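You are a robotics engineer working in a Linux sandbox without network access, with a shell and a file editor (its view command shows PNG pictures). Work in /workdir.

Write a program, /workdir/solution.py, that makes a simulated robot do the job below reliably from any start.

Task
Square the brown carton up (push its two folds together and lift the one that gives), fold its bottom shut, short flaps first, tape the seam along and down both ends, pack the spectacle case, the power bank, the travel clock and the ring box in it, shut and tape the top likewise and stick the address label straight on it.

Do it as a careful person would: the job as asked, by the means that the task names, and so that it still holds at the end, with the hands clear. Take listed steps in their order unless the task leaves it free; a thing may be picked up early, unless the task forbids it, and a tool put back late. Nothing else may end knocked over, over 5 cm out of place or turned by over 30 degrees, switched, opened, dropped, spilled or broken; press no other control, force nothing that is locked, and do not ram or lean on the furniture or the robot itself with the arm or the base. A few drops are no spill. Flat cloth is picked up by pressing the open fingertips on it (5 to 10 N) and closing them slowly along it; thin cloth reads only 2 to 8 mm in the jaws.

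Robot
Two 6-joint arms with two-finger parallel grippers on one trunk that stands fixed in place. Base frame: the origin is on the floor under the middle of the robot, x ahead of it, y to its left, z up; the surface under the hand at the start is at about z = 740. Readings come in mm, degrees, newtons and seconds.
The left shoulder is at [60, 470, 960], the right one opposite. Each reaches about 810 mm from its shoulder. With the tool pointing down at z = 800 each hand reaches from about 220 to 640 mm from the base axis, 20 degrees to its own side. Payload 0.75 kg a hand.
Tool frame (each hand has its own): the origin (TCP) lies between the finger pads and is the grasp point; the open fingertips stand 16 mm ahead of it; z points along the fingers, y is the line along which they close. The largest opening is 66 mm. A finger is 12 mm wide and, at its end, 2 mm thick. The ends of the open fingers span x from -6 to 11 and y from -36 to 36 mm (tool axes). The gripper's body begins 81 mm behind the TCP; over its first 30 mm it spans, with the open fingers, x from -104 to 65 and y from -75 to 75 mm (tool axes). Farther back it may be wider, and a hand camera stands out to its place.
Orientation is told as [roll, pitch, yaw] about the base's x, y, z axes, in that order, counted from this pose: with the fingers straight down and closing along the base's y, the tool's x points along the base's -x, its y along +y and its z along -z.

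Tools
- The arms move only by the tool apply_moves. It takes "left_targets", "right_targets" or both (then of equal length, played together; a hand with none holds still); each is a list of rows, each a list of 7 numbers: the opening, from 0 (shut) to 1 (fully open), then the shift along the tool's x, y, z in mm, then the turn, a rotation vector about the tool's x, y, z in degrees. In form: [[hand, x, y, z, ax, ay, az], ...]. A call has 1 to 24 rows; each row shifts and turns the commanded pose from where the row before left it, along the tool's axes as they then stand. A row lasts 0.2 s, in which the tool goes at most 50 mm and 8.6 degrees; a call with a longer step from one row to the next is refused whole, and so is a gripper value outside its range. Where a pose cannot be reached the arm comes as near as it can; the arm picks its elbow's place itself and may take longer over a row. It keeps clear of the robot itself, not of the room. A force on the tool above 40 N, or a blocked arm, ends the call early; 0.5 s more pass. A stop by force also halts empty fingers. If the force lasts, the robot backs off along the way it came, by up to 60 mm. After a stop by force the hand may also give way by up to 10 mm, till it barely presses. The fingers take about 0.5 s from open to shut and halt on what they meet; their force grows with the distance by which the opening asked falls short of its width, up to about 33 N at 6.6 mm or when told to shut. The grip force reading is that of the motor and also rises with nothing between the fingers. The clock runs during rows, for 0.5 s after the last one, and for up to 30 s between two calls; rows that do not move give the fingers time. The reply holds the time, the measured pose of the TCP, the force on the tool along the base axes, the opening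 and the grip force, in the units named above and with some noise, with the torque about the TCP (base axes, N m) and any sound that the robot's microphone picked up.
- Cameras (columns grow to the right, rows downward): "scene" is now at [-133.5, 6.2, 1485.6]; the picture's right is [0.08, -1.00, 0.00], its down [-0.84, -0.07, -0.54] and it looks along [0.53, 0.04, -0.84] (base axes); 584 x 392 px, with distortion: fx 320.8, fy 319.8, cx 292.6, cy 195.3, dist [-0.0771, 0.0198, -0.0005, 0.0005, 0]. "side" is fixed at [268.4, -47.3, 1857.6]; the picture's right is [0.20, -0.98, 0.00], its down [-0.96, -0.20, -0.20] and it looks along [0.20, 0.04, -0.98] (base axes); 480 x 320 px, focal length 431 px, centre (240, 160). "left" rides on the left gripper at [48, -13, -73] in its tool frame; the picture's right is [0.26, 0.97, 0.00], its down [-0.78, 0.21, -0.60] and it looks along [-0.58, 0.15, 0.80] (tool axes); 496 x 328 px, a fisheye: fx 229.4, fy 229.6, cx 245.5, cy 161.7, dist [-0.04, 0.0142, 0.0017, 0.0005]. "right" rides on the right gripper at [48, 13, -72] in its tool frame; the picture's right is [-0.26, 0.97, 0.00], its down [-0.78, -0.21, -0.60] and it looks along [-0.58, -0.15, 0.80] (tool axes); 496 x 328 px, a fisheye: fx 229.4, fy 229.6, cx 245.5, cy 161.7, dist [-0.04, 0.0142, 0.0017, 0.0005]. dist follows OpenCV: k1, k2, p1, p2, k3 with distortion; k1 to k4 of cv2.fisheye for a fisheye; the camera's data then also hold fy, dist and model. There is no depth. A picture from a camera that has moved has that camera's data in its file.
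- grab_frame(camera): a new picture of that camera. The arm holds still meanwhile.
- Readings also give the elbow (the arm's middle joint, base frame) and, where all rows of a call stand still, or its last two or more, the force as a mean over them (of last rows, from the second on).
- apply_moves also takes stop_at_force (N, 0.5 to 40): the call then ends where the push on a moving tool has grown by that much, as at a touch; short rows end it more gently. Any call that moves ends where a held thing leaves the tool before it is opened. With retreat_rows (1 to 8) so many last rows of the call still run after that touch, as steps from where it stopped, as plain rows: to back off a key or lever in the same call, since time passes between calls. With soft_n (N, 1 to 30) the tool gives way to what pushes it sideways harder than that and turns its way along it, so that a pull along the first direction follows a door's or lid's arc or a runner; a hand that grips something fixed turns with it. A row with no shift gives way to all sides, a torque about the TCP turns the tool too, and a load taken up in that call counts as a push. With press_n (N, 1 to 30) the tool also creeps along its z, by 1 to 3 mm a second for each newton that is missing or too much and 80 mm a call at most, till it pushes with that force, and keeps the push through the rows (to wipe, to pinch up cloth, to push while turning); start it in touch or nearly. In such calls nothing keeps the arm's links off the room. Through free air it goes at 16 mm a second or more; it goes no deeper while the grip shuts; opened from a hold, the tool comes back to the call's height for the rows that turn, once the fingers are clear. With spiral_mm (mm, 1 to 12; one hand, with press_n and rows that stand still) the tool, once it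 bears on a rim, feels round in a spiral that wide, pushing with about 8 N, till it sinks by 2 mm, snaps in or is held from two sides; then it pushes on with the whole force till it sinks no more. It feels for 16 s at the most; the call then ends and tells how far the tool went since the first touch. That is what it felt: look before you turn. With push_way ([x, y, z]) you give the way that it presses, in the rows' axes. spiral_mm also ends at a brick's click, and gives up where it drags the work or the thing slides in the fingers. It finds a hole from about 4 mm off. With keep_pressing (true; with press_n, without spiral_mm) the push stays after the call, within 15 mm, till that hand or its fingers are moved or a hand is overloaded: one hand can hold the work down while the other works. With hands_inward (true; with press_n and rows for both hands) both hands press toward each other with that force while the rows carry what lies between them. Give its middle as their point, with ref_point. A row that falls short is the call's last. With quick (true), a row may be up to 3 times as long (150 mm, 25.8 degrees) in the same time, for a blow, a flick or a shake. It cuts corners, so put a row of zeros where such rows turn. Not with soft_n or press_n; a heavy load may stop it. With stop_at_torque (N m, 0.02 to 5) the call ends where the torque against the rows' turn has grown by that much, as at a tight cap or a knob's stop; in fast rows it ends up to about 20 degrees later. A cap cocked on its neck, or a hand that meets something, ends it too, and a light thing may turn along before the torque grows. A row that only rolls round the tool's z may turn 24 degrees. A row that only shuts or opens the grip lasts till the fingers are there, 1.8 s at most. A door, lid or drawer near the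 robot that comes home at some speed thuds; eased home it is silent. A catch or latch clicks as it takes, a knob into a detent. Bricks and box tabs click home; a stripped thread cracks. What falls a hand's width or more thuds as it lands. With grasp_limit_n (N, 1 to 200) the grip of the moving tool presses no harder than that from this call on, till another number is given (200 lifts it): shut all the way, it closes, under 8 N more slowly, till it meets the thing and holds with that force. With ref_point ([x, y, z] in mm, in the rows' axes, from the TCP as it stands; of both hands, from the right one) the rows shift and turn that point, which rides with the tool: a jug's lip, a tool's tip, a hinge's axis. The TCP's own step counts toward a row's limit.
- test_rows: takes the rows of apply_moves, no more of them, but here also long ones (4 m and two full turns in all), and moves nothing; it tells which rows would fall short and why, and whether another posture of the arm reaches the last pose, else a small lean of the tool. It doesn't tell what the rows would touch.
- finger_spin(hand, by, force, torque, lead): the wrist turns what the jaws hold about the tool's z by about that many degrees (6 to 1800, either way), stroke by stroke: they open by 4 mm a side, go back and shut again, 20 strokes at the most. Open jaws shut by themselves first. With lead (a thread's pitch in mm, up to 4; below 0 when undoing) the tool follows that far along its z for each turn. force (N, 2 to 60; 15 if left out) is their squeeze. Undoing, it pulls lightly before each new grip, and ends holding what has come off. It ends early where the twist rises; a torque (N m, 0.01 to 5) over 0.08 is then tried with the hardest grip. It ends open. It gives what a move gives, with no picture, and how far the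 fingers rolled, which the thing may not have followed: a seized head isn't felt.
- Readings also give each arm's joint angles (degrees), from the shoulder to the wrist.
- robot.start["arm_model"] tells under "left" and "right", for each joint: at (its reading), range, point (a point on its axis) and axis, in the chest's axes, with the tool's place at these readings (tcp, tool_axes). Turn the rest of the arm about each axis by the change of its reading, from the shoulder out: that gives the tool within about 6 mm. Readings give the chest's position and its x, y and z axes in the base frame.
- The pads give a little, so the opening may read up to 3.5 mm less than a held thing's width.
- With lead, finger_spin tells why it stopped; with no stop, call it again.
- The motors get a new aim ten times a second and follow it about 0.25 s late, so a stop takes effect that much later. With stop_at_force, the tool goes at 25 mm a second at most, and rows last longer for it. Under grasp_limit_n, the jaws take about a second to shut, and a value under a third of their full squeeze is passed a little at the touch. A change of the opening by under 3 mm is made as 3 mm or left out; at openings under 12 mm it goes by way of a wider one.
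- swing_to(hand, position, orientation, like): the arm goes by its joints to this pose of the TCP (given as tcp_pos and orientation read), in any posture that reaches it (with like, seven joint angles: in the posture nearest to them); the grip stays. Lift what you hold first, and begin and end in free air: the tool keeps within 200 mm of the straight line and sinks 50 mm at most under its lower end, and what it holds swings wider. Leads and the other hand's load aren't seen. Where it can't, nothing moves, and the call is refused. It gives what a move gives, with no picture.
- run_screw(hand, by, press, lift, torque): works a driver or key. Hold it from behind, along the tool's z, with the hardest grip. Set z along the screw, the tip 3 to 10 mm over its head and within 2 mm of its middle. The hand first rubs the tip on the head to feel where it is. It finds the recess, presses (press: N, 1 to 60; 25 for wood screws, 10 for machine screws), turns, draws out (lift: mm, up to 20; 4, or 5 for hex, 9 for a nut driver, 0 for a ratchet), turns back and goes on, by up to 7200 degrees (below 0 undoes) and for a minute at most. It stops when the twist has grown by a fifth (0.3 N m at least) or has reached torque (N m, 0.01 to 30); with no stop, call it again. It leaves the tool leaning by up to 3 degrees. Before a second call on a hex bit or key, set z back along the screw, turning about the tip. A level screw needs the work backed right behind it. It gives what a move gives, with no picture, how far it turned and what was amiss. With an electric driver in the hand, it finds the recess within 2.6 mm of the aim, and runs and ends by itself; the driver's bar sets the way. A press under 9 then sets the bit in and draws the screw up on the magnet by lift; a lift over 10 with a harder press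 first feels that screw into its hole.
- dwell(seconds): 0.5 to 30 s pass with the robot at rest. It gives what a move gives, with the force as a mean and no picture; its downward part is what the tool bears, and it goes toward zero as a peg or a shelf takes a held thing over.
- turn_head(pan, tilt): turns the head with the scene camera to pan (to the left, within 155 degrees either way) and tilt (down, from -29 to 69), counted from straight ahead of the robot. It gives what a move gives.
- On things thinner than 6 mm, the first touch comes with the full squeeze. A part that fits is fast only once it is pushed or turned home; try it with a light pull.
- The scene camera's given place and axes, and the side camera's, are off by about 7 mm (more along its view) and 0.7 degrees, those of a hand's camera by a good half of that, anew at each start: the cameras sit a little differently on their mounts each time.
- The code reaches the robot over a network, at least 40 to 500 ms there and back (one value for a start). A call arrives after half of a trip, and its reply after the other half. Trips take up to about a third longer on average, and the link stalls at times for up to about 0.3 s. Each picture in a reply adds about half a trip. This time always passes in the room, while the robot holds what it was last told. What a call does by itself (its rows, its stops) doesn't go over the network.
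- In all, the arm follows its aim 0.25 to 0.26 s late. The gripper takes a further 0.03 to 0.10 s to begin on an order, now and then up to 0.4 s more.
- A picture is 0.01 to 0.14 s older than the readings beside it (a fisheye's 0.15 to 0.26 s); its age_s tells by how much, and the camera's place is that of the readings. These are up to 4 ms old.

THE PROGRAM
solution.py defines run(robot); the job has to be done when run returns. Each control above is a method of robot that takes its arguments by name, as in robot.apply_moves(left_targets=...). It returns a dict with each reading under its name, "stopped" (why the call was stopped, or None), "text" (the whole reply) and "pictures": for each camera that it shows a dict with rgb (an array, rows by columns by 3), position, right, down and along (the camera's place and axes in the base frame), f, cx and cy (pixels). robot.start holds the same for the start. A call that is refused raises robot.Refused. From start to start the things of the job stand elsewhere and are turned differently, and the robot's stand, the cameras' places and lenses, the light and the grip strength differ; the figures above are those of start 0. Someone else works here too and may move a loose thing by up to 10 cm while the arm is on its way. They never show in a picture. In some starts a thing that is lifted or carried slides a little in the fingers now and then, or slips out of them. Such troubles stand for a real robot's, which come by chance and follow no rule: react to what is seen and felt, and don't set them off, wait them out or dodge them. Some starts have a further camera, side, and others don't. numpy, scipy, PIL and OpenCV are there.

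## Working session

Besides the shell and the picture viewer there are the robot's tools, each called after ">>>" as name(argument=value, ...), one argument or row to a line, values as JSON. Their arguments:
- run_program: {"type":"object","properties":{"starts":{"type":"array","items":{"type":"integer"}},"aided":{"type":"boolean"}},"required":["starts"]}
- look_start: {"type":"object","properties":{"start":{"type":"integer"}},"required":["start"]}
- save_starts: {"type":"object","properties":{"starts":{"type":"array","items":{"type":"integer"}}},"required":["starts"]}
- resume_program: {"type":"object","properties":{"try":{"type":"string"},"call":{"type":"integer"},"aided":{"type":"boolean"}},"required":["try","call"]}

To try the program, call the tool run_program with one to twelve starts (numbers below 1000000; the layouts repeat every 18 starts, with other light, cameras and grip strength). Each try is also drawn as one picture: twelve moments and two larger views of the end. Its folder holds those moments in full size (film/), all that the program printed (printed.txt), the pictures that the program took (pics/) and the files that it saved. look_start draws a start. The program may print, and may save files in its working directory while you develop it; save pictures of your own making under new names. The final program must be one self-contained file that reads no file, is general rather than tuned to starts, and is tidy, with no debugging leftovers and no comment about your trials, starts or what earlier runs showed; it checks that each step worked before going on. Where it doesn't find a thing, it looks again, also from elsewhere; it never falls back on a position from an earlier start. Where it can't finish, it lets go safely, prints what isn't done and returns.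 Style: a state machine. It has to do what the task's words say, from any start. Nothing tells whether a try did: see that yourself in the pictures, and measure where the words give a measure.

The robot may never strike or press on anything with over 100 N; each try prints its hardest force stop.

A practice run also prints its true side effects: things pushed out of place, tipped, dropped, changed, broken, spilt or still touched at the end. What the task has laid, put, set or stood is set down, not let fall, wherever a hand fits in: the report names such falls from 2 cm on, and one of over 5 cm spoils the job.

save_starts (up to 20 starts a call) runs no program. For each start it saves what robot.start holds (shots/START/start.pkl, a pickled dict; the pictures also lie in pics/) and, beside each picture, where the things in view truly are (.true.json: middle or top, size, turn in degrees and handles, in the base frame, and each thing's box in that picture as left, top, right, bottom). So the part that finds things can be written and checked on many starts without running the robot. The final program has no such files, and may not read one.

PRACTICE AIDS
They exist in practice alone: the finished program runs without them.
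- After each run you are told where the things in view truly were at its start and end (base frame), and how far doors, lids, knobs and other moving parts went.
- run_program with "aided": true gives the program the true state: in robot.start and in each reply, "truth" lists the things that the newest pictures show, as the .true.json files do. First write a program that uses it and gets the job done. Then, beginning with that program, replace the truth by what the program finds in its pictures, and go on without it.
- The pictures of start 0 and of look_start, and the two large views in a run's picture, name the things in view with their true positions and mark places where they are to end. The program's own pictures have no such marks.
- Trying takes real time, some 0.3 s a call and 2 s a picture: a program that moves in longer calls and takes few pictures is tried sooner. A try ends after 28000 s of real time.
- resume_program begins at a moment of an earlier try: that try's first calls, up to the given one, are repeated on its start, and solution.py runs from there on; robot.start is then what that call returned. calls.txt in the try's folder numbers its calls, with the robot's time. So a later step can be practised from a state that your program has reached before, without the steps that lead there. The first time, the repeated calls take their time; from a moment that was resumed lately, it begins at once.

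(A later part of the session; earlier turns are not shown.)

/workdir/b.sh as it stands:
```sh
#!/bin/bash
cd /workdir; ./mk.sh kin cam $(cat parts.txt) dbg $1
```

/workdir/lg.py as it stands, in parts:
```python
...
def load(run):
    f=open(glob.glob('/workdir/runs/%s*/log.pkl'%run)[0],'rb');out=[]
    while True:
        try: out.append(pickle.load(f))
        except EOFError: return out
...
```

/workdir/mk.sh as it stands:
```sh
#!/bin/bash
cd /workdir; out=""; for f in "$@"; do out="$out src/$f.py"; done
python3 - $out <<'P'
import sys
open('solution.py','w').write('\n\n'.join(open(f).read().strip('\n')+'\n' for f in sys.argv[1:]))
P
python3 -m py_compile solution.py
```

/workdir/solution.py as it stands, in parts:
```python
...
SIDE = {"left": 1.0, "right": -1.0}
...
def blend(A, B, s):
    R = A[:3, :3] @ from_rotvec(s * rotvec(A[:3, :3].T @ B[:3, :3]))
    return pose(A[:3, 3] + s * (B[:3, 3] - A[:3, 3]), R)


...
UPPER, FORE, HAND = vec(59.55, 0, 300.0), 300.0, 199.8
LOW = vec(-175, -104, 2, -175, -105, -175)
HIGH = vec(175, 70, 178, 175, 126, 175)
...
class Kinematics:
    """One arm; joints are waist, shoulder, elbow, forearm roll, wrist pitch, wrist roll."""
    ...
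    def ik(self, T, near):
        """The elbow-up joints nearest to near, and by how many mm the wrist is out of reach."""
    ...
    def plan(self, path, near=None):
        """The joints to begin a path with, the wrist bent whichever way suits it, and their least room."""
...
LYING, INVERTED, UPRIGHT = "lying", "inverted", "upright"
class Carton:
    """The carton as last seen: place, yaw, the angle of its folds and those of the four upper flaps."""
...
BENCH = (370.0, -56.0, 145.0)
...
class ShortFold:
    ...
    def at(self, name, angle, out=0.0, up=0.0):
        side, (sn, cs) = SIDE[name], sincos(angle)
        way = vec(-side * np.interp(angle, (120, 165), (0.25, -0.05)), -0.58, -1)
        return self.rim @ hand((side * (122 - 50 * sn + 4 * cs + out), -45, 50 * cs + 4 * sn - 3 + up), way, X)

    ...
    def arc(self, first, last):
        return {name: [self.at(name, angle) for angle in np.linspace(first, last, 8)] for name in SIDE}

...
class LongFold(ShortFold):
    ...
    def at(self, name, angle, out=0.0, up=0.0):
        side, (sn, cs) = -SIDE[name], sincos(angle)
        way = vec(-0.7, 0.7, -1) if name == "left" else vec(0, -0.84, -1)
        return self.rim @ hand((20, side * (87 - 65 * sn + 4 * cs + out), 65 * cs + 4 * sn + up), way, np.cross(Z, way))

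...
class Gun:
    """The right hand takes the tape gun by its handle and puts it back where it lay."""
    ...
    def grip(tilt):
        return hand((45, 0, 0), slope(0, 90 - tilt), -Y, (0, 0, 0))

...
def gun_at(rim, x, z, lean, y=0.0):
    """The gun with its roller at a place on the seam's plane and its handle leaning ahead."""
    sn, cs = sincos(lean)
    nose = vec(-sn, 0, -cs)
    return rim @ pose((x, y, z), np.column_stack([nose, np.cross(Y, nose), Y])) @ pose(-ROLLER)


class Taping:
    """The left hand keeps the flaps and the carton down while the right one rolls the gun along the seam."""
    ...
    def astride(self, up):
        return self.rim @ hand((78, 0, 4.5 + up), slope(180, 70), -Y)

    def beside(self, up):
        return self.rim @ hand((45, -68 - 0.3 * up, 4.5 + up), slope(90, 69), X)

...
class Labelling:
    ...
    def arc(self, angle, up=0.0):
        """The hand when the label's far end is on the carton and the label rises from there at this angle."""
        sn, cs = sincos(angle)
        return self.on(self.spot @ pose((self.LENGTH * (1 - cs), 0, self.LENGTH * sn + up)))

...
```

>>> resume_program(
  try="095_start54",
  call=201,
)

```text
start 54: the program ran to its end; ended at 1344 s after 351 calls; force stops 0; side effects: parcel back bottom is still touched; parcel front bottom is still touched; picture: runs/096_start54/film.png
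truly, at the start (base frame, mm): spectacle case middle [312.0, 275.0, 757.0], turned -97.0 degrees; brown carton inside top [432.0, 23.0, 828.0], turned -95.0 degrees; power bank middle [462.0, 357.0, 751.0], turned 173.0 degrees; travel clock middle [353.0, 469.0, 753.0], turned 147.0 degrees; ring box middle [418.0, 224.0, 757.0], turned -161.0 degrees; address label middle [642.0, -410.0, 815.0], turned -60.0 degrees; brown carton back bottom flap middle [369.0, -142.0, 752.0], turned to 0.0 degrees (shut 90.0, open 0.0); brown carton front bottom flap middle [383.0, 27.0, 742.0], turned to 0.0 degrees (shut 90.0, open 0.0); brown carton left bottom flap middle [389.0, 62.0, 749.0], turned to 0.0 degrees (shut 90.0, open 0.0); brown carton back wall middle [462.0, -150.0, 752.0], turned to 178.0 degrees (shut 90.0, open 0.0); brown carton left wall middle [479.0, 54.0, 749.0], turned to 2.0 degrees (shut 90.0, open 0.0); brown carton back top flap middle [556.0, -157.0, 752.0], turned to 0.0 degrees (shut 90.0, open 0.0); brown carton front top flap middle [570.0, 12.0, 742.0], turned to 0.0 degrees (shut 90.0, open 0.0); brown carton left top flap middle [569.0, 47.0, 749.0], turned to 0.0 degrees (shut 90.0, open 0.0); red tape gun middle [421.0, -398.0, 769.0], turned 49.0 degrees
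truly, at the end (base frame, mm): brown carton middle [307.0, -122.0, 877.0], turned -32.0 degrees; spectacle case middle [312.0, 275.0, 757.0], turned -97.0 degrees; brown carton inside top [353.0, -48.0, 921.0], turned -32.0 degrees; power bank middle [462.0, 357.0, 751.0], turned 173.0 degrees; travel clock middle [353.0, 469.0, 753.0], turned 147.0 degrees; ring box middle [418.0, 224.0, 757.0], turned -161.0 degrees; address label middle [642.0, -410.0, 815.0], turned -60.0 degrees; brown carton left bottom flap middle [288.0, -9.0, 923.0], turned to 90.1 degrees (shut 90.0, open 0.0); brown carton left wall middle [252.0, 15.0, 876.0], turned to 87.7 degrees (shut 90.0, open 0.0); brown carton front bottom flap middle [330.0, -85.0, 927.0], turned to 90.3 degrees (shut 90.0, open 0.0); brown carton back bottom flap middle [381.0, -14.0, 927.0], turned to 90.3 degrees (shut 90.0, open 0.0); red tape gun middle [457.0, -372.0, 769.0], turned 52.0 degrees; brown carton back wall middle [404.0, 23.0, 877.0], turned to 92.3 degrees (shut 90.0, open 0.0); brown carton right bottom flap middle [423.0, -89.0, 924.0], turned to 90.0 degrees (shut 90.0, open 0.0); brown carton left top flap middle [252.0, 15.0, 786.0], turned to 0.0 degrees (shut 90.0, open 0.0); brown carton front top flap middle [307.0, -121.0, 783.0], turned to 0.4 degrees (shut 90.0, open 0.0)
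truly, parts that move: brown carton back bottom flap turns from 90 (shut) to 0 (open) degrees: 0 at the start, 0 to 90.3 on the way, 90.3 at the end; brown carton front bottom flap turns from 90 (shut) to 0 (open) degrees: 0 at the start, 0 to 90.3 on the way, 90.3 at the end; brown carton left bottom flap turns from 90 (shut) to 0 (open) degrees: 0 at the start, -1 to 149.1 on the way, 90.1 at the end; brown carton back wall turns from 90 (shut) to 0 (open) degrees: 178 at the start, 45.3 to 178 on the way, 92.3 at the end; brown carton left wall turns from 90 (shut) to 0 (open) degrees: 2 at the start, 2 to 134.7 on the way, 87.7 at the end; brown carton back top flap turns from 90 (shut) to 0 (open) degrees: 0 at the start, -0.5 to 2.1 on the way, 0.7 at the end; brown carton front top flap turns from 90 (shut) to 0 (open) degrees: 0 at the start, -0.5 to 2 on the way, 0.4 at the end; brown carton left top flap turns from 90 (shut) to 0 (open) degrees: 0 at the start, 0 to 0 on the way, 0 at the end
resumed 095_start54/k_take_gun_201.pkl 0.3
  seat [ 3.3 -1.6 -9.9] 0.39/45
(45, 0, 45) droop 10 [ 3. -2.] 3:0/0.0 4:1/0.0 5:3/0.2 5:4/0.2 6:8/0.6 6:11/1.1 7:11/1.1 7:11/1.1 8:12/1.1 8:12/1.1 10:15/2.0 10:20/2.9
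  seat [ 4.9 -3.1 -9.8] 0.37/42
(35, 0, 45) droop 10 [ 5. -3.] 3:0/0.0 4:2/0.0 5:5/0.2 5:8/0.4 6:12/0.9 6:13/1.1 7:14/1.1 7:13/1.1 8:14/1.3 8:14/1.3 10:21/2.9 10:28/4.3
  seat [4.2 1.8 2.4] 0.28/35
  seat [  2.8  -1.8 -13.3] 0.36/43
LIMIT right [ 14.   49.6  22.6  41.6  95.3 -26.8] 2
(25, 0, 45) droop 13 [ 3. -2.] 3:1/0.0 4:4/0.0 5:9/0.4 5:12/0.6 6:14/1.1 6:15/1.1 7:15/1.1 7:15/1.1 8:15/1.1 8:15/1.1 10:15/1.1 10:16/1.1
LIMIT right [ 14.9  50.   22.6  41.4  96.8 -25.6] 1
(45, -5, 45) droop 7 [ 4. -1.] 3:0/0.0 4:3/0.2 5:6/0.4 5:9/0.4 6:12/0.9 6:14/1.1 7:14/1.3 7:14/1.3 8:18/2.0 8:22/2.7 10:29/4.1
  seat [ 4.7 -1.5  0.4] 0.29/38
(35, -6, 46) droop 7 [ 2. -4.] 3:0/0.0 4:2/0.0 5:7/0.4 5:11/0.6 6:14/1.1 6:15/1.1 7:17/1.8 7:19/2.0 8:23/2.7 8:26/3.4
  seat [3.6 1.6 1.6] 0.23/29
  seat [ 2.7 -0.3 -9.6] 0.44/49
(51, 0, 46) droop 10 [ 3. -0.] 3:1/0.0 4:4/0.0 5:8/0.4 5:12/0.9 6:14/1.1 6:14/1.1 7:14/1.1 7:14/1.1 8:15/1.3 8:15/1.1 10:16/1.3 10:16/1.6
  seat [ 4.  -4.5 -9.8] 0.47/53
(45, 4, 48) droop 10 [ 4. -4.] 3:1/0.0 4:4/0.2 5:9/0.4 5:13/0.9 6:14/1.1 6:14/1.1 7:14/1.1 7:14/1.1 8:15/1.1 8:14/1.1 10:15/1.3 10:15/1.3
```

```bash
cd /workdir; cat src/job.py src/main.py src/fold.py
```

```text
class Job:
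    """The state machine: each state is a method that does one step, checks it and names the next state."""

    BEGIN_AGAIN = {"tape": "take_gun", "lay_gun": "take_gun", "check_tape": "take_gun", "stow": "take_good"}

    def __init__(self, robot):
        self.body = Body(robot)
        self.gun = Gun(self.body)
        self.carton = self.found = self.packing = self.labelling = None
        self.taped, self.unpacked, self.outcomes = False, list(GOODS), []
        self.visits, self.mishaps = collections.Counter(), collections.Counter()
        self.undone = ["square the carton up", "fold the bottom shut", "tape the bottom",
                       *("pack the " + good.name for good in GOODS), "fold the top shut", "tape the top",
                       "stick the label on straight"]

    def done(self, step):
        side = "bottom" if self.carton.stance == INVERTED else "top"
        self.undone = [other for other in self.undone if other != step.format(side)]

    def find(self, *guesses, **doubts):
        """Takes the hands away and looks for the carton."""
        guesses = guesses or [self.carton]
        self.body.obstacles["carton"] = guesses[0].bounds()
        world(self.body, guesses[0])
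        self.body.withdraw()
        self.carton = see_carton(self.body, guesses, **doubts)
        self.outcomes = []
        return self.carton

    def confirm(self, *outcomes):
        """Makes sure that the carton has stayed put while the hands came; outcomes are how a mishap may leave it."""
        seen = see_carton(self.body, [self.carton])
        if distance(seen.frame, self.carton.frame) > 14:
            self.carton = seen
            raise Failed("the carton was moved")
        self.outcomes = outcomes

    def start(self):
        body = self.body
        body.robot.turn_head(pan=(0, 0, 12, -12)[self.mishaps["start"]], tilt=58 if self.mishaps["start"] else 50)
        body.obstacles["table"] = pose((500, 0, 770)), vec(500, 700, 60)
        body.joints({name: REST for name in SIDE})
        for name in SIDE:
            body.swing(name, REST)
        flat = Carton(LYING, *calibrate(body), 2)
        del body.obstacles["table"]
        self.found = self.find(flat)
        return "square"

    def square(self):
        carton = self.carton
        if carton.shear > 78:
            self.done("square the carton up")
            return "stand"
        way = Squaring(self.body, carton, self.found, self.visits["square"] - 1)
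        way.hover()
        self.confirm(*(way.carton(angle, way.slide(angle)) for angle in range(2, 100, 15)))
        result = (crack if way.flat else bend)(self.body, way, REP(self))
        self.find(*map(result.sheared, (0, -10, 10)), shear=12)
        return "square"

    def move_carton(self, frames, end, result, least=-99):
        paths, room = plan_carry(self.body, frames, end)
        if room < least:
            return False
        self.body.travel(grip=1, **paths)
        self.confirm(result, Carton(result.stance, *(result.x + self.carton.x)[:4] / 2))
        carry(self.body, paths)
        self.find(result, shear=5)
        return True

    def stand(self):
        carton = self.carton
        if carton.stance == INVERTED:
            return "bench"
        there = np.linalg.norm(carton.x[:3] - OPEN_GROUND) < 25
        if not self.move_carton(stand_frames(carton, STAND), -1, Carton(INVERTED, *STAND, 90), -99 if there else 12):
            self.move_carton(slide_frames(carton, OPEN_GROUND), -1, Carton(LYING, *OPEN_GROUND, carton.shear))
        return "stand"

    def bench(self):
        carton = self.carton
        if np.abs((carton.x[:3] - BENCH) / (14, 14, 3.5)).max() < 1:
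            return "fold_short"
        self.move_carton(slide_frames(carton, BENCH), 1, Carton(carton.stance, *BENCH, carton.shear))
        return "bench"

    def fold_short(self):
        way = ShortFold(self.body, self.carton)
        way.hover()
        self.confirm(*(self.carton.with_flaps(0, angle) for angle in (30, 60, 87)))
        way.fold(REP(self))
        self.find(self.carton.with_flaps(0, 87), flaps=3)
        return "fold_long"

    def fold_long(self):
        way = LongFold(self.body, self.carton)
        way.hover()
        self.confirm(*(self.carton.with_flaps(angle, 88) for angle in (25, 53)))
        way.fold(REP(self))
        if self.find(self.carton.with_flaps(53, 88), flaps=8).flaps[::2].min() < 40:
            raise Failed("a long flap has sprung back")
        self.done("fold the {} shut")
        return "take_gun"

    def take_gun(self):
        if self.outcomes:
            self.find(self.carton, *self.outcomes, flaps=8)
        self.gun.take()
        return "lay_gun" if self.taped else "tape"

    def tape(self):
        way = Taping(self.body, self.carton, self.gun)
        way.hover()
        self.confirm(*(self.carton.with_flaps(angle, 90) for angle in (70, 90)))
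        way.tape(); note('  heard', ''.join(w[0] for w in self.body.heard))
        self.carton, self.taped = self.carton.with_flaps(90, 90), True
        self.body.obstacles["carton"] = self.carton.bounds()
        self.body.withdraw("left")
        return "lay_gun"

    def lay_gun(self):
        self.gun.lay()
        taped, self.taped = self.taped, False
        return "check_tape" if taped else "take_gun"

    def check_tape(self):
        if not is_taped(self.body, self.find(self.carton, self.carton.with_flaps(55, 88), flaps=3)):
            raise Failed("the tape does not lie all along the seam and down both ends")
        self.done("tape the {}")
        self.body.withdraw()
        return "flip" if self.carton.stance == INVERTED else "peel_label"

    def flip(self):
        if self.carton.stance == UPRIGHT:
            return "take_good"
        way = Flip(self.body, self.carton)
        way.hover()
        self.confirm(Carton(UPRIGHT, *PACKING))
        way.turn(REP(self))
        self.find(*self.outcomes, shear=1, flaps=3)
        return "flip"

    def take_good(self):
        body, (good, *others) = self.body, self.unpacked
        picture = body.look("scene")
        for other in others:
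            place = see_good(body, other, picture)
            if place is not None:
                body.obstacles[other.name] = other.lying(*place), other.half
        place = body.seek(good.name, "left", lambda picture: see_good(body, good, picture))
        body.obstacles[good.name] = good.lying(*place), good.half
        self.packing = Packing(body, good)
        self.packing.take(place, self.carton)
        del body.obstacles[good.name]
        return "stow"

    def stow(self):
        self.packing.hover(self.carton)
        self.confirm()
        self.packing.set_down(self.carton)
        self.done("pack the " + self.unpacked.pop(0).name)
        self.find()
        return "take_good" if self.unpacked else "bench"

    def peel_label(self):
        self.labelling = Labelling(self.body, self.carton)
        self.labelling.peel()
        return "lay_label"

    def lay_label(self):
        self.labelling.hover()
        self.labelling.lay()
        return "smooth_label"

    def smooth_label(self):
        if self.labelling.smooth() < 6:
            self.done("stick the label on straight")
        return None

    def recover(self, state):
        """Frees the hands after a step went wrong and names the state to go on with."""
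        body = self.body
        body.back_off()
        if self.gun.holds():
            body.withdraw("left")
            return "lay_gun"
        if state == "lay_label" or state == "stow" and self.packing.holds():
            return state
        for name, arm in body.arms.items():
            arm.carry()
            body.jaws(name, 1)
        if state != "start":
            self.find(self.carton, *self.outcomes, shear=12 if state == "square" else 3, flaps=6)
        return self.BEGIN_AGAIN.get(state, state)

    def leave(self):
        """Sets down what the hands still hold, opens them and takes them away."""
        body = self.body
        body.back_off()
        try:
            if self.gun.holds():
                self.gun.lay()
            if self.packing and self.packing.holds():
                self.packing.put_back()
        finally:
            for name, arm in body.arms.items():
                if arm.held:
                    body.move(stop_at_force=15, speed=20, **{name: shifted(arm.goal, (TABLE - arm.goal[2, 3]) * Z)})
                arm.carry()
                body.jaws(name, 1)
            body.back_off()
            body.withdraw()
def run(robot):
    job, state = begin(robot)
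    troubled = False
    while state and job.mishaps[state] < 4 and job.visits[state] < 12:
        try:
            if troubled:
                state, troubled = job.recover(state), False
            job.visits[state] += 1
            state = getattr(job, state)()
            save(job, state)
        except (Failed, robot.Refused) as trouble:
            print("FAILED %s: %s" % (state, trouble), job.body.robot.n)
            job.mishaps[state] += 1
            troubled = True
    try:
        job.leave()
    except (Failed, robot.Refused) as trouble:
        print("leaving: %s" % trouble)
    print("not done: " + ", ".join(job.undone) if job.undone else "done")
class ShortFold:
    """Both shut hands fold the short flaps in, so far that they stay level."""

    STAGES, HOLD = ((2, 0), (50, 3), (100, 6), (146, 9)), 15

    def __init__(self, body, carton):
        self.body, self.rim = body, carton.rim

    def at(self, name, angle, out=0.0, up=0.0):
        side, (sn, cs) = SIDE[name], sincos(angle)
        way = vec(-side * np.interp(angle, (120, 165), (0.25, -0.05)), -0.58, -1)
        return self.rim @ hand((side * (122 - 50 * sn + 4 * cs + out), -45, 50 * cs + 4 * sn - 3 + up), way, X)

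    def push(self, name, angle):
        sn, cs = sincos(angle)
        return self.rim[:3, :3] @ vec(-SIDE[name] * cs, 0, -sn)

    def arc(self, first, last):
        return {name: [self.at(name, angle) for angle in np.linspace(first, last, 8)] for name in SIDE}

    def hover(self):
        for arm in self.body.arms.values():
            arm.carry()
        arc = self.arc(0, self.STAGES[-1][0])
        self.body.travel(grip=0, **{name: [self.at(name, -10, 18, 55)] + arc[name] for name in SIDE})

    def fold(self, rep):
        """Folds the flaps, holds them for a while and checks that they went all the way."""
        body, done = self.body, -10
        body.move(settle=2, speed=60, **{name: self.at(name, -10, 18) for name in SIDE})
        for angle, force in self.STAGES:
            for name, arm in body.arms.items():
                arm.push = force * self.push(name, (done + angle) / 2)
            body.move(speed=45, rest=1, **self.arc(done, angle)); rep(angle)
            done = angle
        ways = {name: self.push(name, done) for name in SIDE}
        for name, arm in body.arms.items():
            arm.push = force * ways[name]
        body.move(rest=3, **self.arc(done, done))
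        body.bear(force + 8, **ways)
        body.wait(self.HOLD); rep('held')
        short = max(body.arms[name].lag() @ way for name, way in ways.items())
        body.left.push = body.right.push = np.zeros(3)
        body.move(speed=55, rest=0, **self.arc(done, 35))
        body.move(speed=80, **{name: self.at(name, 10, 18, 55) for name in SIDE})
        note('  fold', short.round(1))
        if short > 14:
            raise Failed("a flap did not give")


class LongFold(ShortFold):
    """Both shut hands press the long flaps down on the short ones until they stay half shut."""

    STAGES, HOLD = ((2, 0), (25, 5), (50, 7), (70, 8), (90, 10)), 10

    def at(self, name, angle, out=0.0, up=0.0):
        side, (sn, cs) = -SIDE[name], sincos(angle)
        way = vec(-0.7, 0.7, -1) if name == "left" else vec(0, -0.84, -1)
        return self.rim @ hand((20, side * (87 - 65 * sn + 4 * cs + out), 65 * cs + 4 * sn + up), way, np.cross(Z, way))

    def push(self, name, angle):
        sn, cs = sincos(angle)
        return self.rim[:3, :3] @ vec(0, SIDE[name] * cs, -sn)
```

```bash
cd /workdir; cat src/kin.py src/carry.py src/carton.py
```

```text
import collections
import math
import re
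import cv2
import numpy as np
from scipy.optimize import least_squares
from scipy.spatial.transform import Rotation

X, Y, Z = np.eye(3)
DOWN = np.diag([-1.0, 1.0, -1.0])
SIDE = {"left": 1.0, "right": -1.0}


def vec(*v):
    return np.array(v, float)


def unit(v):
    return np.asarray(v, float) / max(np.linalg.norm(v), 1e-12)


def rot(axis, degrees):
    return cv2.Rodrigues(unit(axis) * math.radians(degrees))[0]


def rotvec(R):
    return np.degrees(Rotation.from_matrix(R).as_rotvec())


def from_rotvec(v):
    return cv2.Rodrigues(np.radians(np.asarray(v, float)))[0]


def pose(p, R=None):
    T = np.eye(4)
    T[:3, 3] = p
    if R is not None:
        T[:3, :3] = R
    return T


def inv(T):
    return pose(-T[:3, :3].T @ T[:3, 3], T[:3, :3].T)


def apply(T, p):
    return np.asarray(p, float) @ T[:3, :3].T + T[:3, 3]


def from_rpy(rpy):
    return rot(Z, rpy[2]) @ rot(Y, rpy[1]) @ rot(X, rpy[0]) @ DOWN


def to_rpy(R):
    return Rotation.from_matrix(R @ DOWN.T).as_euler("xyz", degrees=True)


def aim(z, y):
    """Tool axes with the fingers along z, closing as nearly along y as can be."""
    z = unit(z)
    y = unit(np.asarray(y, float) - z * np.dot(y, z))
    return np.column_stack([np.cross(y, z), y, z])


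def blend(A, B, s):
    R = A[:3, :3] @ from_rotvec(s * rotvec(A[:3, :3].T @ B[:3, :3]))
    return pose(A[:3, 3] + s * (B[:3, 3] - A[:3, 3]), R)


def distance(A, B):
    """Millimetres between two poses, a degree counting as four."""
    return max(np.linalg.norm(A[:3, 3] - B[:3, 3]), 4 * np.linalg.norm(rotvec(A[:3, :3].T @ B[:3, :3])))


def sincos(degrees):
    return math.sin(math.radians(degrees)), math.cos(math.radians(degrees))


def shifted(T, by):
    return pose(T[:3, 3] + by, T[:3, :3])


def wrap(a, period=360.0):
    return (a + period / 2) % period - period / 2


UPPER, FORE, HAND = vec(59.55, 0, 300.0), 300.0, 199.8
LOW = vec(-175, -104, 2, -175, -105, -175)
HIGH = vec(175, 70, 178, 175, 126, 175)
FLANGE = np.column_stack([-Z, Y, X])


class Kinematics:
    """One arm; joints are waist, shoulder, elbow, forearm roll, wrist pitch, wrist roll."""

    def __init__(self, name, error=(0, 0, 0, 0, 0)):
        self.shoulder = vec(60, 470 * SIDE[name], 960) + error[:3]
        self.tilt = from_rotvec((*error[3:], 0))
        s = -SIDE[name]
        self.sign = vec(s, 1, 1, s, 1, s)

    def chain(self, q):
        a = np.asarray(q) * self.sign
        R1 = self.tilt @ rot(Z, a[0])
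        R2 = R1 @ rot(Y, a[1])
        R3 = R2 @ rot(Y, a[2] - 90)
        R4 = R3 @ rot(X, a[3])
        R5 = R4 @ rot(Y, a[4])
        R6 = R5 @ rot(X, a[5])
        elbow = self.shoulder + R2 @ UPPER
        wrist = elbow + FORE * R3[:, 0]
        points = [self.shoulder, self.shoulder, elbow, wrist, wrist, wrist]
        axes = np.array([R1[:, 2], R1[:, 1], R1[:, 1], R3[:, 0], R4[:, 1], R5[:, 0]]) * self.sign[:, None]
        return pose(wrist + HAND * R6[:, 0], R6 @ FLANGE), points, axes

    def fk(self, q):
        return self.chain(q)[0]

    def jacobian(self, q):
        T, points, axes = self.chain(q)
        return np.vstack([np.cross(axes, T[:3, 3] - np.array(points)).T, axes.T])

    def effort(self, q, loads):
        """The joint torques that bear the arm itself and these forces, given with their places on the tool."""
        T, points, axes = self.chain(q)
        acting = [(apply(T, (-5, 0, -110)), 8.3 * Z, 6), ((points[2] + points[3]) / 2, 8.8 * Z, 3),
                  ((points[1] + points[2]) / 2, 7.8 * Z, 2)] + [(apply(T, p), force, 6) for p, force in loads]
        return sum((np.cross(p - np.array(points), force) * axes).sum(1) * (np.arange(6) < joints)
                   for p, force, joints in acting) / 1000

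    def ik(self, T, near):
        """The elbow-up joints nearest to near, and by how many mm the wrist is out of reach."""
        w = (T[:3, 3] - HAND * T[:3, 2] - self.shoulder) @ self.tilt
        a0 = math.degrees(math.atan2(w[1], w[0]))
        r, L = math.hypot(w[0], w[1]), np.linalg.norm(UPPER)
        d = math.hypot(r, w[2])
        short = max(0.0, d - (L + FORE - 3))
        d -= short
        lift = math.atan2(w[2], r) + math.acos(np.clip((L * L + d * d - FORE ** 2) / (2 * L * d), -1, 1))
        inner = math.acos(np.clip((L * L + FORE ** 2 - d * d) / (2 * L * FORE), -1, 1))
        lean = math.degrees(math.atan2(UPPER[0], UPPER[2]))
        a1 = 90 - math.degrees(lift) - lean
        a2 = 180 - math.degrees(inner) + lean
        M = (self.tilt @ rot(Z, a0) @ rot(Y, a1 + a2 - 90)).T @ T[:3, :3] @ FLANGE.T
        a4 = math.degrees(math.acos(np.clip(M[0, 0], -1, 1)))
        a3 = math.degrees(math.atan2(M[1, 0], -M[2, 0]))
        a5 = math.degrees(math.atan2(M[0, 1], M[0, 2]))
        options = [vec(a0, a1, a2, a3, a4, a5), vec(a0, a1, a2, a3 + 180, -a4, a5 + 180)]
        options = [near + wrap(o * self.sign - near) for o in options]
        return min(options, key=lambda o: np.abs(o - near).sum()), short

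    def lifted(self, q, up, back):
        """These joints with the wrist raised and drawn toward the shoulder."""
        T, joints, _ = self.chain(q)
        out = unit((joints[3] - self.shoulder) * vec(1, 1, 0))
        raised = self.ik(shifted(T, up * Z - back * out), q)[0]
        return np.r_[raised[:2], max(raised[2], 30), q[3:]]

    def room(self, q, T):
        """How far, in degrees or mm, these joints are from a limit, full stretch or a straight wrist."""
        reach = np.linalg.norm(UPPER) + FORE - np.linalg.norm(T[:3, 3] - HAND * T[:3, 2] - self.shoulder)
        return min(reach, abs(q[4]), *(q - LOW), *(HIGH - q))

    def follow(self, q, path):
        """The least room on the way through these poses, starting from the joints q."""
        least = self.room(q, path[0])
        for A, B in zip(path, path[1:]):
            for T in (blend(A, B, s) for s in np.linspace(0, 1, 2 + int(distance(A, B) / 30))[1:]):
                q = self.ik(T, q)[0]
                least = min(least, self.room(q, T))
        return least

    def plan(self, path, near=None):
        """The joints to begin a path with, the wrist bent whichever way suits it, and their least room."""
        q = wrap(self.ik(path[0], vec(0, 0, 90, 0, 90, 0))[0])
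        options = [(o, self.follow(o, path)) for o in (q, wrap(vec(*q[:3], q[3] + 180, -q[4], q[5] + 180)))]
        near = q if near is None else near
        return max(options, key=lambda o: min(o[1], 12) + o[1] / 1000 - np.abs(o[0] - near).sum() / 100
                   - 3 * (o[0][4] * near[4] < 0))
BENCH = (370.0, -56.0, 145.0)
OPEN_GROUND = (500.0, -10.0, 0.0)
STAND = (335.0, -10.0, 92.0)
PACKING = (382.0, -15.0, 168.0)


def pinch(frame, side, end, lean, flip, back=0.0):
    """A hand on the short flap at one side and end of the carton, leaning in the flap's plane."""
    sn, cs = sincos(lean)
    way, height = vec(0, sn, -end * cs), np.interp(abs(lean), (12, 22, 32, 40), (89, 93, 100, 105))
    return frame @ hand(vec(122 * side, np.clip(-0.5 * lean, -14, 14), height * end) - back * way, way, flip * X)


def plan_carry(body, frames, end):
    """The best way for each hand to pinch a short flap and follow it through these frames, and the room left."""
    paths, rooms = {}, []
    for name, side in SIDE.items():
        options = []
        for lean in (0, -12, 12, -22, 22, -32, 32, -40):
            for flip in (1, -1):
                grasp = (side, end, lean, flip)
                path = [pinch(frames[0], *grasp, 62)] + [pinch(F, *grasp) for F in frames]
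                path.append(shifted(path[-1], 55 * Z) if frames[-1][2, 2] ** 2 > 0.5 else pinch(frames[-1], *grasp, 62))
                options.append((min(body.rate(name, path), 20) - (lean / 14) ** 2, path, lean, flip))
        room, paths[name], *rest = max(options, key=lambda option: option[0])
        rooms.append((round(room), *rest))
    note('  rooms', rooms)
    return paths, min(rooms)[0]


def stand_frames(carton, place):
    """The lying carton's way up onto its top flaps at a place."""
    start = carton.frame
    frames = [start, shifted(start, 30 * Z)]
    for share, rise in ((0.2, 66), (0.4, 86), (0.6, 92), (0.8, 84), (1.0, 70), (1.0, 46)):
        middle = carton.middle[:2] + min(1.0, 1.5 * share) * (vec(*place[:2]) - carton.middle[:2])
        heading = carton.yaw + share ** 2 * (place[2] - 90 - carton.yaw)
        frames.append(pose((*middle, TABLE + 89 + rise), rot(Z, heading) @ rot(Y, 90 * share) @ np.column_stack([Y, Z, X])))
    return frames


def slide_frames(carton, place):
    """The carton's way to another place, just above the table."""
    start, goal = carton.frame, Carton(carton.stance, *place, carton.shear).frame
    return [start] + [shifted(blend(start, goal, share), 20 * Z) for share in (0, 0.33, 0.67, 1)] + [shifted(goal, -Z)]


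def carry(body, paths):
    """Pinches both short flaps, takes the carton along and lets it go."""
    for arm in body.arms.values():
        arm.carry()
    body.move(speed=60, settle=2, **{name: path[1] for name, path in paths.items()})
    body.move(grip=0, rest=5, **{name: path[1] for name, path in paths.items()})
    try:
        if min(body.left.width, body.right.width) < 0.5:
            raise Failed("a hand missed its flap")
        body.move(speed=60, turn=20, settle=2.5, **{name: path[2:-2] for name, path in paths.items()})
        body.move(speed=20, **{name: path[-2] for name, path in paths.items()})
        note('  held', body.left.width, body.right.width, body.left.lag()[2].round(), body.right.lag()[2].round())
    finally:
        body.move(grip=0.6, rest=4, **{name: arm.goal for name, arm in body.arms.items()})
    body.move(speed=60, **{name: path[-1] for name, path in paths.items()})


class Flip:
    """Both open hands press the long walls between them and turn the carton end over end."""

    GRIP, SIDES, ROLL = -17.0, {"left": -1, "right": 1}, {"left": 0, "right": 15}
    STAGES = ((0, 0, 0), (0, 0, 25), (15, 0.15, 55), (45, 0.4, 85), (90, 0.7, 85), (135, 0.9, 75), (165, 1, 10),
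              (180, 1, -30), (180, 1, -50.5))

    def __init__(self, body, carton):
        self.body, self.stages = body, []
        start = apply(carton.frame, self.GRIP * Z)
        for turn, share, rise in self.STAGES:
            place = start + np.r_[share * (PACKING[:2] - start[:2]), rise]
            axes = rot(Z, carton.yaw + share * (PACKING[2] - carton.yaw)) @ rot(Y, turn)
            self.stages.append((pose(place, axes) @ pose(-self.GRIP * Z), 9 * sincos(turn)[1]))

    def hands(self, stage, out=0.0, up=0.0):
        frame, (sn, cs) = self.stages[stage][0], sincos(self.stages[stage][1])
        return {name: shifted(frame, up * Z) @ hand((0, side * (89 + out), self.GRIP), (0, -side * cs, -sn),
                                                    -side * slope(0, self.ROLL[name]), (1, 0, 18))
                for name, side in self.SIDES.items()}

    def hover(self):
        for arm in self.body.arms.values():
            arm.carry(contact=(1, 0, 17))
        poses = [self.hands(0, 25, 40)] + [self.hands(stage) for stage in range(len(self.stages))]
        self.body.travel(grip=1, **{name: [p[name] for p in poses] for name in SIDE})

    def press(self, stage, force, **options):
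        for name, side in self.SIDES.items():
            self.body.arms[name].push = -side * force * self.stages[stage][0][:3, 1]
        self.body.move(**self.hands(stage), **options)

    def turn(self, rep):
        body, last = self.body, len(self.stages) - 1
        body.move(speed=40, settle=2, **self.hands(0, 10))
        self.press(0, 0, speed=15)
        self.press(0, 13, rest=4); rep('grip')
        for stage in range(1, last):
            self.press(stage, 13, speed=50, turn=25, rest=0); rep(stage)
        self.press(last, 13, speed=10); rep('down')
        self.press(last, 0, rest=3)
        body.move(speed=30, rest=0, **self.hands(last, 8, 4))
        body.move(speed=80, **self.hands(last, 25, 90))
LYING, INVERTED, UPRIGHT = "lying", "inverted", "upright"


class Carton:
    """The carton as last seen: place, yaw, the angle of its folds and those of the four upper flaps."""

    def __init__(self, stance, x, y, yaw, shear=90.0, *flaps):
        self.stance, self.x = stance, vec(x, y, yaw, shear, *(flaps or (0, 0, 0, 0)))
        self.yaw, self.shear, self.flaps = yaw, shear, self.x[4:]
        if stance == LYING:
            self.frame = lying(x, y, yaw, shear)
        else:
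            self.frame = pose((x, y, TABLE + (136.0 if stance == INVERTED else 52.5)), rot(Z, yaw))
        self.middle = self.frame[:3, 3]
        self.rim = self.frame @ pose(50.5 * Z)

    def boxes(self):
        return placed(self.frame, carton_plates(self.shear, [90 * (self.stance == UPRIGHT)] * 4, self.flaps))

    def with_flaps(self, long, short):
        return Carton(self.stance, *self.x[:4], long, short, long, short)

    def sheared(self, by):
        return Carton(self.stance, *self.x[:3], max(2.0, self.shear + by), *self.flaps)

    def bounds(self):
        """One box round all of it."""
        points = apply(inv(self.frame), np.vstack([apply(F, half * CORNERS) for F, half in self.boxes()]))
        low, high = points.min(0), points.max(0)
        return self.frame @ pose((low + high) / 2), (high - low) / 2


def see_carton(body, guesses, shear=3.0, flaps=1.0):
    """The carton as the head's camera shows it near one of the guesses, whose angles are unsure by so much."""
    view, fits = card_view(body, body.look("scene")), []
    for guess in guesses:
        start = guess.x + np.r_[search(view, guess.boxes(), guess.middle, 110, 27), np.zeros(5)]
        fits.append((Fit(lambda x: (Carton(guess.stance, *x).boxes(), None), [view], start,
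                         [15, 15, 5, shear] + [flaps] * 4, (8, 5, 3, 3)), guess.stance))
    fit, stance = max(fits, key=lambda found: found[0].share)
    (print if fit.share < 0.55 else note)('  see', *fit.x[:4 + 4 * (flaps > 1)].round().astype(int), '%.2f/%d' % (fit.share, fit.agreed))
    if fit.share < 0.45:
        raise Failed("the carton is not where it should be")
    carton = Carton(stance, *fit.x)
    body.obstacles["carton"] = carton.bounds()
    return carton


def see_held(body, arm, views_of, boxes):
    """How a thing sits in the jaws, in which it may have slid or turned."""
    held, arm.held = arm.held, []
    views = views_of(body, body.look(arm.name))
    arm.held = held

    def seat(x):
        return pose((x[0], 0, x[1]), rot(Y, x[2])) @ arm.grasp

    fit = Fit(lambda x: (placed(arm.T @ seat(x), boxes), None), views, (0, 0, 0), (4, 4, 4), (24, 12, 6, 3))
    (print if fit.share < 0.35 or np.abs(fit.x).max() > 9 else note)('  seat', fit.x.round(1), '%.2f/%d' % (fit.share, fit.agreed))
    return seat(fit.x) if fit.share > 0.3 else arm.grasp


def hand(place, z, y, point=(0, 0, 16)):
    """The tool pose that has this point of the hand at a place."""
    R = aim(z, y)
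    return pose(np.asarray(place, float) - R @ vec(*point), R)


def slope(azimuth, dip):
    return rot(Z, azimuth) @ rot(Y, dip) @ X
```

```bash
cd /workdir; ./b.sh main; cat > a2.py <<'E'
import solution as S, numpy as np
from solution import *
K={n:Kinematics(n) for n in SIDE}
def rooms(name,path):
    k=K[name];q,room=k.plan(path);out=[]
    for T in path:
        q=k.ik(T,q)[0]
        reach=np.linalg.norm(UPPER)+FORE-np.linalg.norm(T[:3,3]-HAND*T[:3,2]-k.shoulder)
        out.append((int(reach),int(q[4])))
    return round(room),out
class B: pass
def ev(bench,t,verbose=False):
    res={}
    for st in (INVERTED,UPRIGHT):
        c=Carton(st,*bench)
        g=Gun.grip(t)
        path=[gun_at(c.rim,*p)@g for p in Taping.COURSE]
        r=rooms('right',path);res[st[0]+'T']=r[0]
        if verbose: print(st,r)
        for cls in (ShortFold,LongFold):
            w=cls(None,c);arc=w.arc(0,w.STAGES[-1][0])
            for n in SIDE:
                r=rooms(n,[w.at(n,-10,18,55)]+arc[n]);res[st[0]+cls.__name__[0]+n[0]]=r[0]
        w=Taping.__new__(Taping);w.rim=c.rim
        r=rooms('left',[w.astride(75),w.astride(0),w.beside(35),w.beside(0),w.beside(60)]);res[st[0]+'H']=r[0]
        if verbose: print(r)
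    return res
if __name__=='__main__':
    print(ev(BENCH,56,True))
    for b in [(370,-56,145),(355,-76,145),(345,-90,145),(350,-60,145),(350,-75,140),(350,-75,150),(340,-70,150),(340,-70,140)]:
        print(b,ev(b,56))
E
python3 a2.py
```

```text
inverted (4, [(14, 87), (19, 87), (4, 95), (67, 66), (62, 72), (6, 99), (18, 95), (50, 79), (4, 96)])
(34, [(68, 72), (98, 59), (46, 85), (56, 79), (37, 89)])
upright (12, [(46, 72), (41, 76), (34, 81), (113, 50), (109, 57), (24, 93), (28, 90), (80, 68), (52, 75)])
(30, [(101, 58), (120, 47), (71, 72), (76, 67), (66, 75)])
{'iT': 4, 'iSl': 24, 'iSr': 39, 'iLl': 31, 'iLr': 19, 'iH': 34, 'uT': 12, 'uSl': 18, 'uSr': 28, 'uLl': 23, 'uLr': 4, 'uH': 30}
(370, -56, 145) {'iT': 4, 'iSl': 24, 'iSr': 39, 'iLl': 31, 'iLr': 19, 'iH': 34, 'uT': 12, 'uSl': 18, 'uSr': 28, 'uLl': 23, 'uLr': 4, 'uH': 30}
(355, -76, 145) {'iT': 20, 'iSl': 20, 'iSr': 36, 'iLl': 30, 'iLr': 18, 'iH': 33, 'uT': 17, 'uSl': 15, 'uSr': 25, 'uLl': 21, 'uLr': 2, 'uH': 29}
(345, -90, 145) {'iT': 25, 'iSl': 17, 'iSr': 35, 'iLl': 29, 'iLr': 17, 'iH': 30, 'uT': 19, 'uSl': 12, 'uSr': 23, 'uLl': 20, 'uLr': 1, 'uH': 28}
(350, -60, 145) {'iT': 6, 'iSl': 25, 'iSr': 36, 'iLl': 29, 'iLr': 18, 'iH': 37, 'uT': 12, 'uSl': 19, 'uSr': 25, 'uLl': 21, 'uLr': 3, 'uH': 32}
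(350, -75, 140) {'iT': -10, 'iSl': 24, 'iSr': 33, 'iLl': 34, 'iLr': 19, 'iH': 25, 'uT': 6, 'uSl': 18, 'uSr': 21, 'uLl': 26, 'uLr': 6, 'uH': 27}
(350, -75, 150) {'iT': 0, 'iSl': 18, 'iSr': 38, 'iLl': 25, 'iLr': 18, 'iH': 36, 'uT': 23, 'uSl': 13, 'uSr': 28, 'uLl': 16, 'uLr': 4, 'uH': 32}
(340, -70, 150) {'iT': 8, 'iSl': 19, 'iSr': 38, 'iLl': 24, 'iLr': 18, 'iH': 39, 'uT': 22, 'uSl': 15, 'uSr': 26, 'uLl': 14, 'uLr': 3, 'uH': 34}
(340, -70, 140) {'iT': -16, 'iSl': 26, 'iSr': 32, 'iLl': 32, 'iLr': 19, 'iH': 34, 'uT': 1, 'uSl': 20, 'uSr': 20, 'uLl': 25, 'uLr': 7, 'uH': 29}
```

```bash
cd /workdir; cat > a3.py <<'E'
import solution as S, numpy as np, glob, json
from solution import *
K={n:Kinematics(n) for n in SIDE}
def rooms(name,path):
    k=K[name];q,room=k.plan(path);R=[];A=[];L=[]
    for a,b in zip(path,path[1:]):
      for s in np.linspace(0,1,4):
        T=blend(a,b,s);q=k.ik(T,q)[0]
        R.append(np.linalg.norm(UPPER)+FORE-np.linalg.norm(T[:3,3]-HAND*T[:3,2]-k.shoulder));A.append(abs(q[4]));L.append(min(*(q-LOW),*(HIGH-q)))
    return '%d/%d/%d'%(min(R),min(A),min(L))
COURSE=((-172,-20,-25),(-146,-52,-42),(-136,-4,-42),(-131,12,-22),(-113,10,5),(120,13,12),(134,1,58),(136,-54,58),(165,-52,30),(165,20,20))
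def ev(bench,ts=(56,40)):
    for st in (INVERTED,UPRIGHT):
        res={}
        c=Carton(st,*bench)
        for t in ts: res['T%d'%t]=rooms('right',[gun_at(c.rim,*p)@Gun.grip(t) for p in COURSE])
        for cls in (ShortFold,LongFold):
            w=cls(None,c);arc=w.arc(0,w.STAGES[-1][0])
            for n in SIDE: res[cls.__name__[0]+n[0]]=rooms(n,[w.at(n,-10,18,55)]+arc[n])
        w=Taping.__new__(Taping);w.rim=c.rim
        res['H']=rooms('left',[w.astride(75),w.astride(0),w.beside(35),w.beside(0),w.beside(60)])
        print(bench,st[0],*['%s %s'%kv for kv in res.items()])
if __name__=='__main__':
  for b in [(370,-56,145),(370,-90,145),(370,-110,145),(370,-110,142),(360,-100,145),(360,-120,143),(380,-130,141)]: ev(b)
  for s in range(18):
    f=glob.glob('shots/%d/pics/*scene.true.json'%s)
    if f:
        d=json.load(open(f[0]));d=d if isinstance(d,list) else d.get('things',d)
        for t in d:
            if 'gun' in t['name']: print(s,t.get('middle'),t.get('turn',t.get('turned')),end='; ')
E
python3 a3.py
```

```text
(370, -56, 145) i T56 -6/64/11 T40 46/38/28 Sl 44/87/24 Sr 43/38/39 Ll 115/30/46 Lr 221/19/56 H 37/59/34
(370, -56, 145) u T56 15/48/11 T40 65/23/22 Sl 54/78/18 Sr 75/27/33 Ll 149/22/38 Lr 245/4/47 H 66/47/29
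(370, -90, 145) i T56 -2/62/13 T40 50/38/29 Sl 12/95/13 Sr 57/37/43 Ll 95/31/41 Lr 246/17/51 H 15/64/27
(370, -90, 145) u T56 20/46/13 T40 69/22/23 Sl 22/85/9 Sr 90/26/36 Ll 129/23/34 Lr 272/2/42 H 42/52/24
(370, -110, 145) i T56 0/61/14 T40 51/38/29 Sl -5/102/7 Sr 65/36/45 Ll 83/32/38 Lr 259/17/49 H 1/68/19
(370, -110, 145) u T56 22/45/13 T40 70/22/23 Sl 3/89/0 Sr 98/25/37 Ll 114/23/31 Lr 288/3/39 H 28/55/19
(370, -110, 142) i T56 16/61/22 T40 68/37/33 Sl 0/98/7 Sr 74/35/47 Ll 73/35/37 Lr 259/16/49 H -5/66/16
(370, -110, 142) u T56 39/45/19 T40 88/21/27 Sl 9/86/3 Sr 108/23/38 Ll 105/26/30 Lr 287/0/39 H 20/53/17
(360, -100, 145) i T56 8/61/19 T40 60/37/31 Sl 6/98/10 Sr 69/35/46 Ll 96/31/41 Lr 258/17/49 H 14/65/26
(360, -100, 145) u T56 31/45/16 T40 79/21/25 Sl 16/87/7 Sr 102/24/38 Ll 128/22/33 Lr 286/1/39 H 41/53/23
(360, -120, 143) i T56 20/61/24 T40 72/37/34 Sl -8/102/7 Sr 83/34/49 Ll 77/33/37 Lr 271/16/46 H -4/68/17
(360, -120, 143) u T56 44/45/20 T40 92/21/27 Sl 1/89/0 Sr 117/23/40 Ll 109/24/30 Lr 301/1/36 H 22/55/18
(380, -130, 141) i T56 13/61/21 T40 64/37/32 Sl -19/100/7 Sr 76/35/48 Ll 51/38/33 Lr 266/16/47 H -28/70/13
(380, -130, 141) u T56 36/45/18 T40 84/21/26 Sl -10/89/0 Sr 110/23/39 Ll 82/29/26 Lr 295/1/37 H -2/57/7
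0 None None; 1 None None; 3 None None; 4 None None; 5 None None; 6 None None; 7 None None; 8 None None; 9 None None; 10 None None; 12 None None; 13 None None; 14 None None; 15 None None; 
```

```bash
cd /workdir; for s in 54 55 56 57 63 66 67 69; do echo -n "$s: "; grep -A3 -h "tilt" runs/095_start$s/notes.txt | grep -E "tilt|seat" | sed -E 's/ +/ /g; s/0\.[0-9]+\/[0-9]+//' | tr '\n' ' ' | cut -c1-420; echo; done; python3 - <<'E'
import json,glob
for s in range(18):
    f=glob.glob('/workdir/shots/%d/pics/*scene.true.json'%s)
    if f:
        d=json.load(open(f[0]));d=d if isinstance(d,list) else d.get('things',d)
        for t in d:
            if 'gun' in t['name']: print(s,{k:v for k,v in t.items() if k not in('name','box')}) if s==0 else print(s,list(t.values())[1:4:2],end='; ')
E
```

```text
54:  tilt 40 [ 375. -498. 49.]  tilt 40 [ 375. -496. 48.]  tilt 40 [ 376. -495. 48.]  tilt 40 [ 376. -493. 48.] 

55:  tilt 40 [ 360. -477. 45.]  tilt 40 [ 359. -478. 44.]  tilt 40 [ 358. -479. 44.]  tilt 40 [ 357. -479. 43.] 

56:  tilt 40 [ 376. -473. 39.]  tilt 40 [ 376. -473. 39.] 

57:  tilt 40 [ 347. -484. 44.]  tilt 40 [ 348. -483. 44.]  tilt 40 [ 349. -482. 44.]  tilt 40 [ 351. -481. 43.] 

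63:  tilt 28 [ 329. -527. 54.] 

66:  tilt 40 [ 466. -447. 51.]  tilt 40 [ 468. -448. 50.] 

67:  tilt 40 [ 432. -473. 66.]  tilt 40 [ 432. -472. 66.] 

69:  tilt 40 [ 396. -490. 56.]  tilt 40 [ 398. -490. 56.] 

0 {'centre': [421.0, -398.0, 769.0], 'size': [307.0, 125.0, 58.0], 'yaw': 49.0, 'tilt': 0, 'foot_top_z': [740.0, 798.0], 'handles': [[373.0, -480.0, 769.0]]}
1 [[411.0, -396.0, 769.0], 45.0]; 3 [[399.0, -410.0, 769.0], 44.0]; 4 [[402.0, -375.0, 769.0], 46.0]; 5 [[504.0, -379.0, 769.0], 48.0]; 6 [[411.0, -396.0, 769.0], 45.0]; 7 [[411.0, -396.0, 769.0], 45.0]; 8 [[411.0, -396.0, 769.0], 45.0]; 9 [[370.0, -443.0, 769.0], 53.0]; 10 [[411.0, -396.0, 769.0], 45.0]; 12 [[503.0, -365.0, 769.0], 50.0]; 13 [[455.0, -379.0, 769.0], 66.0]; 14 [[411.0, -396.0, 769.0], 45.0]; 15 [[437.0, -402.0, 769.0], 56.0]; 
```

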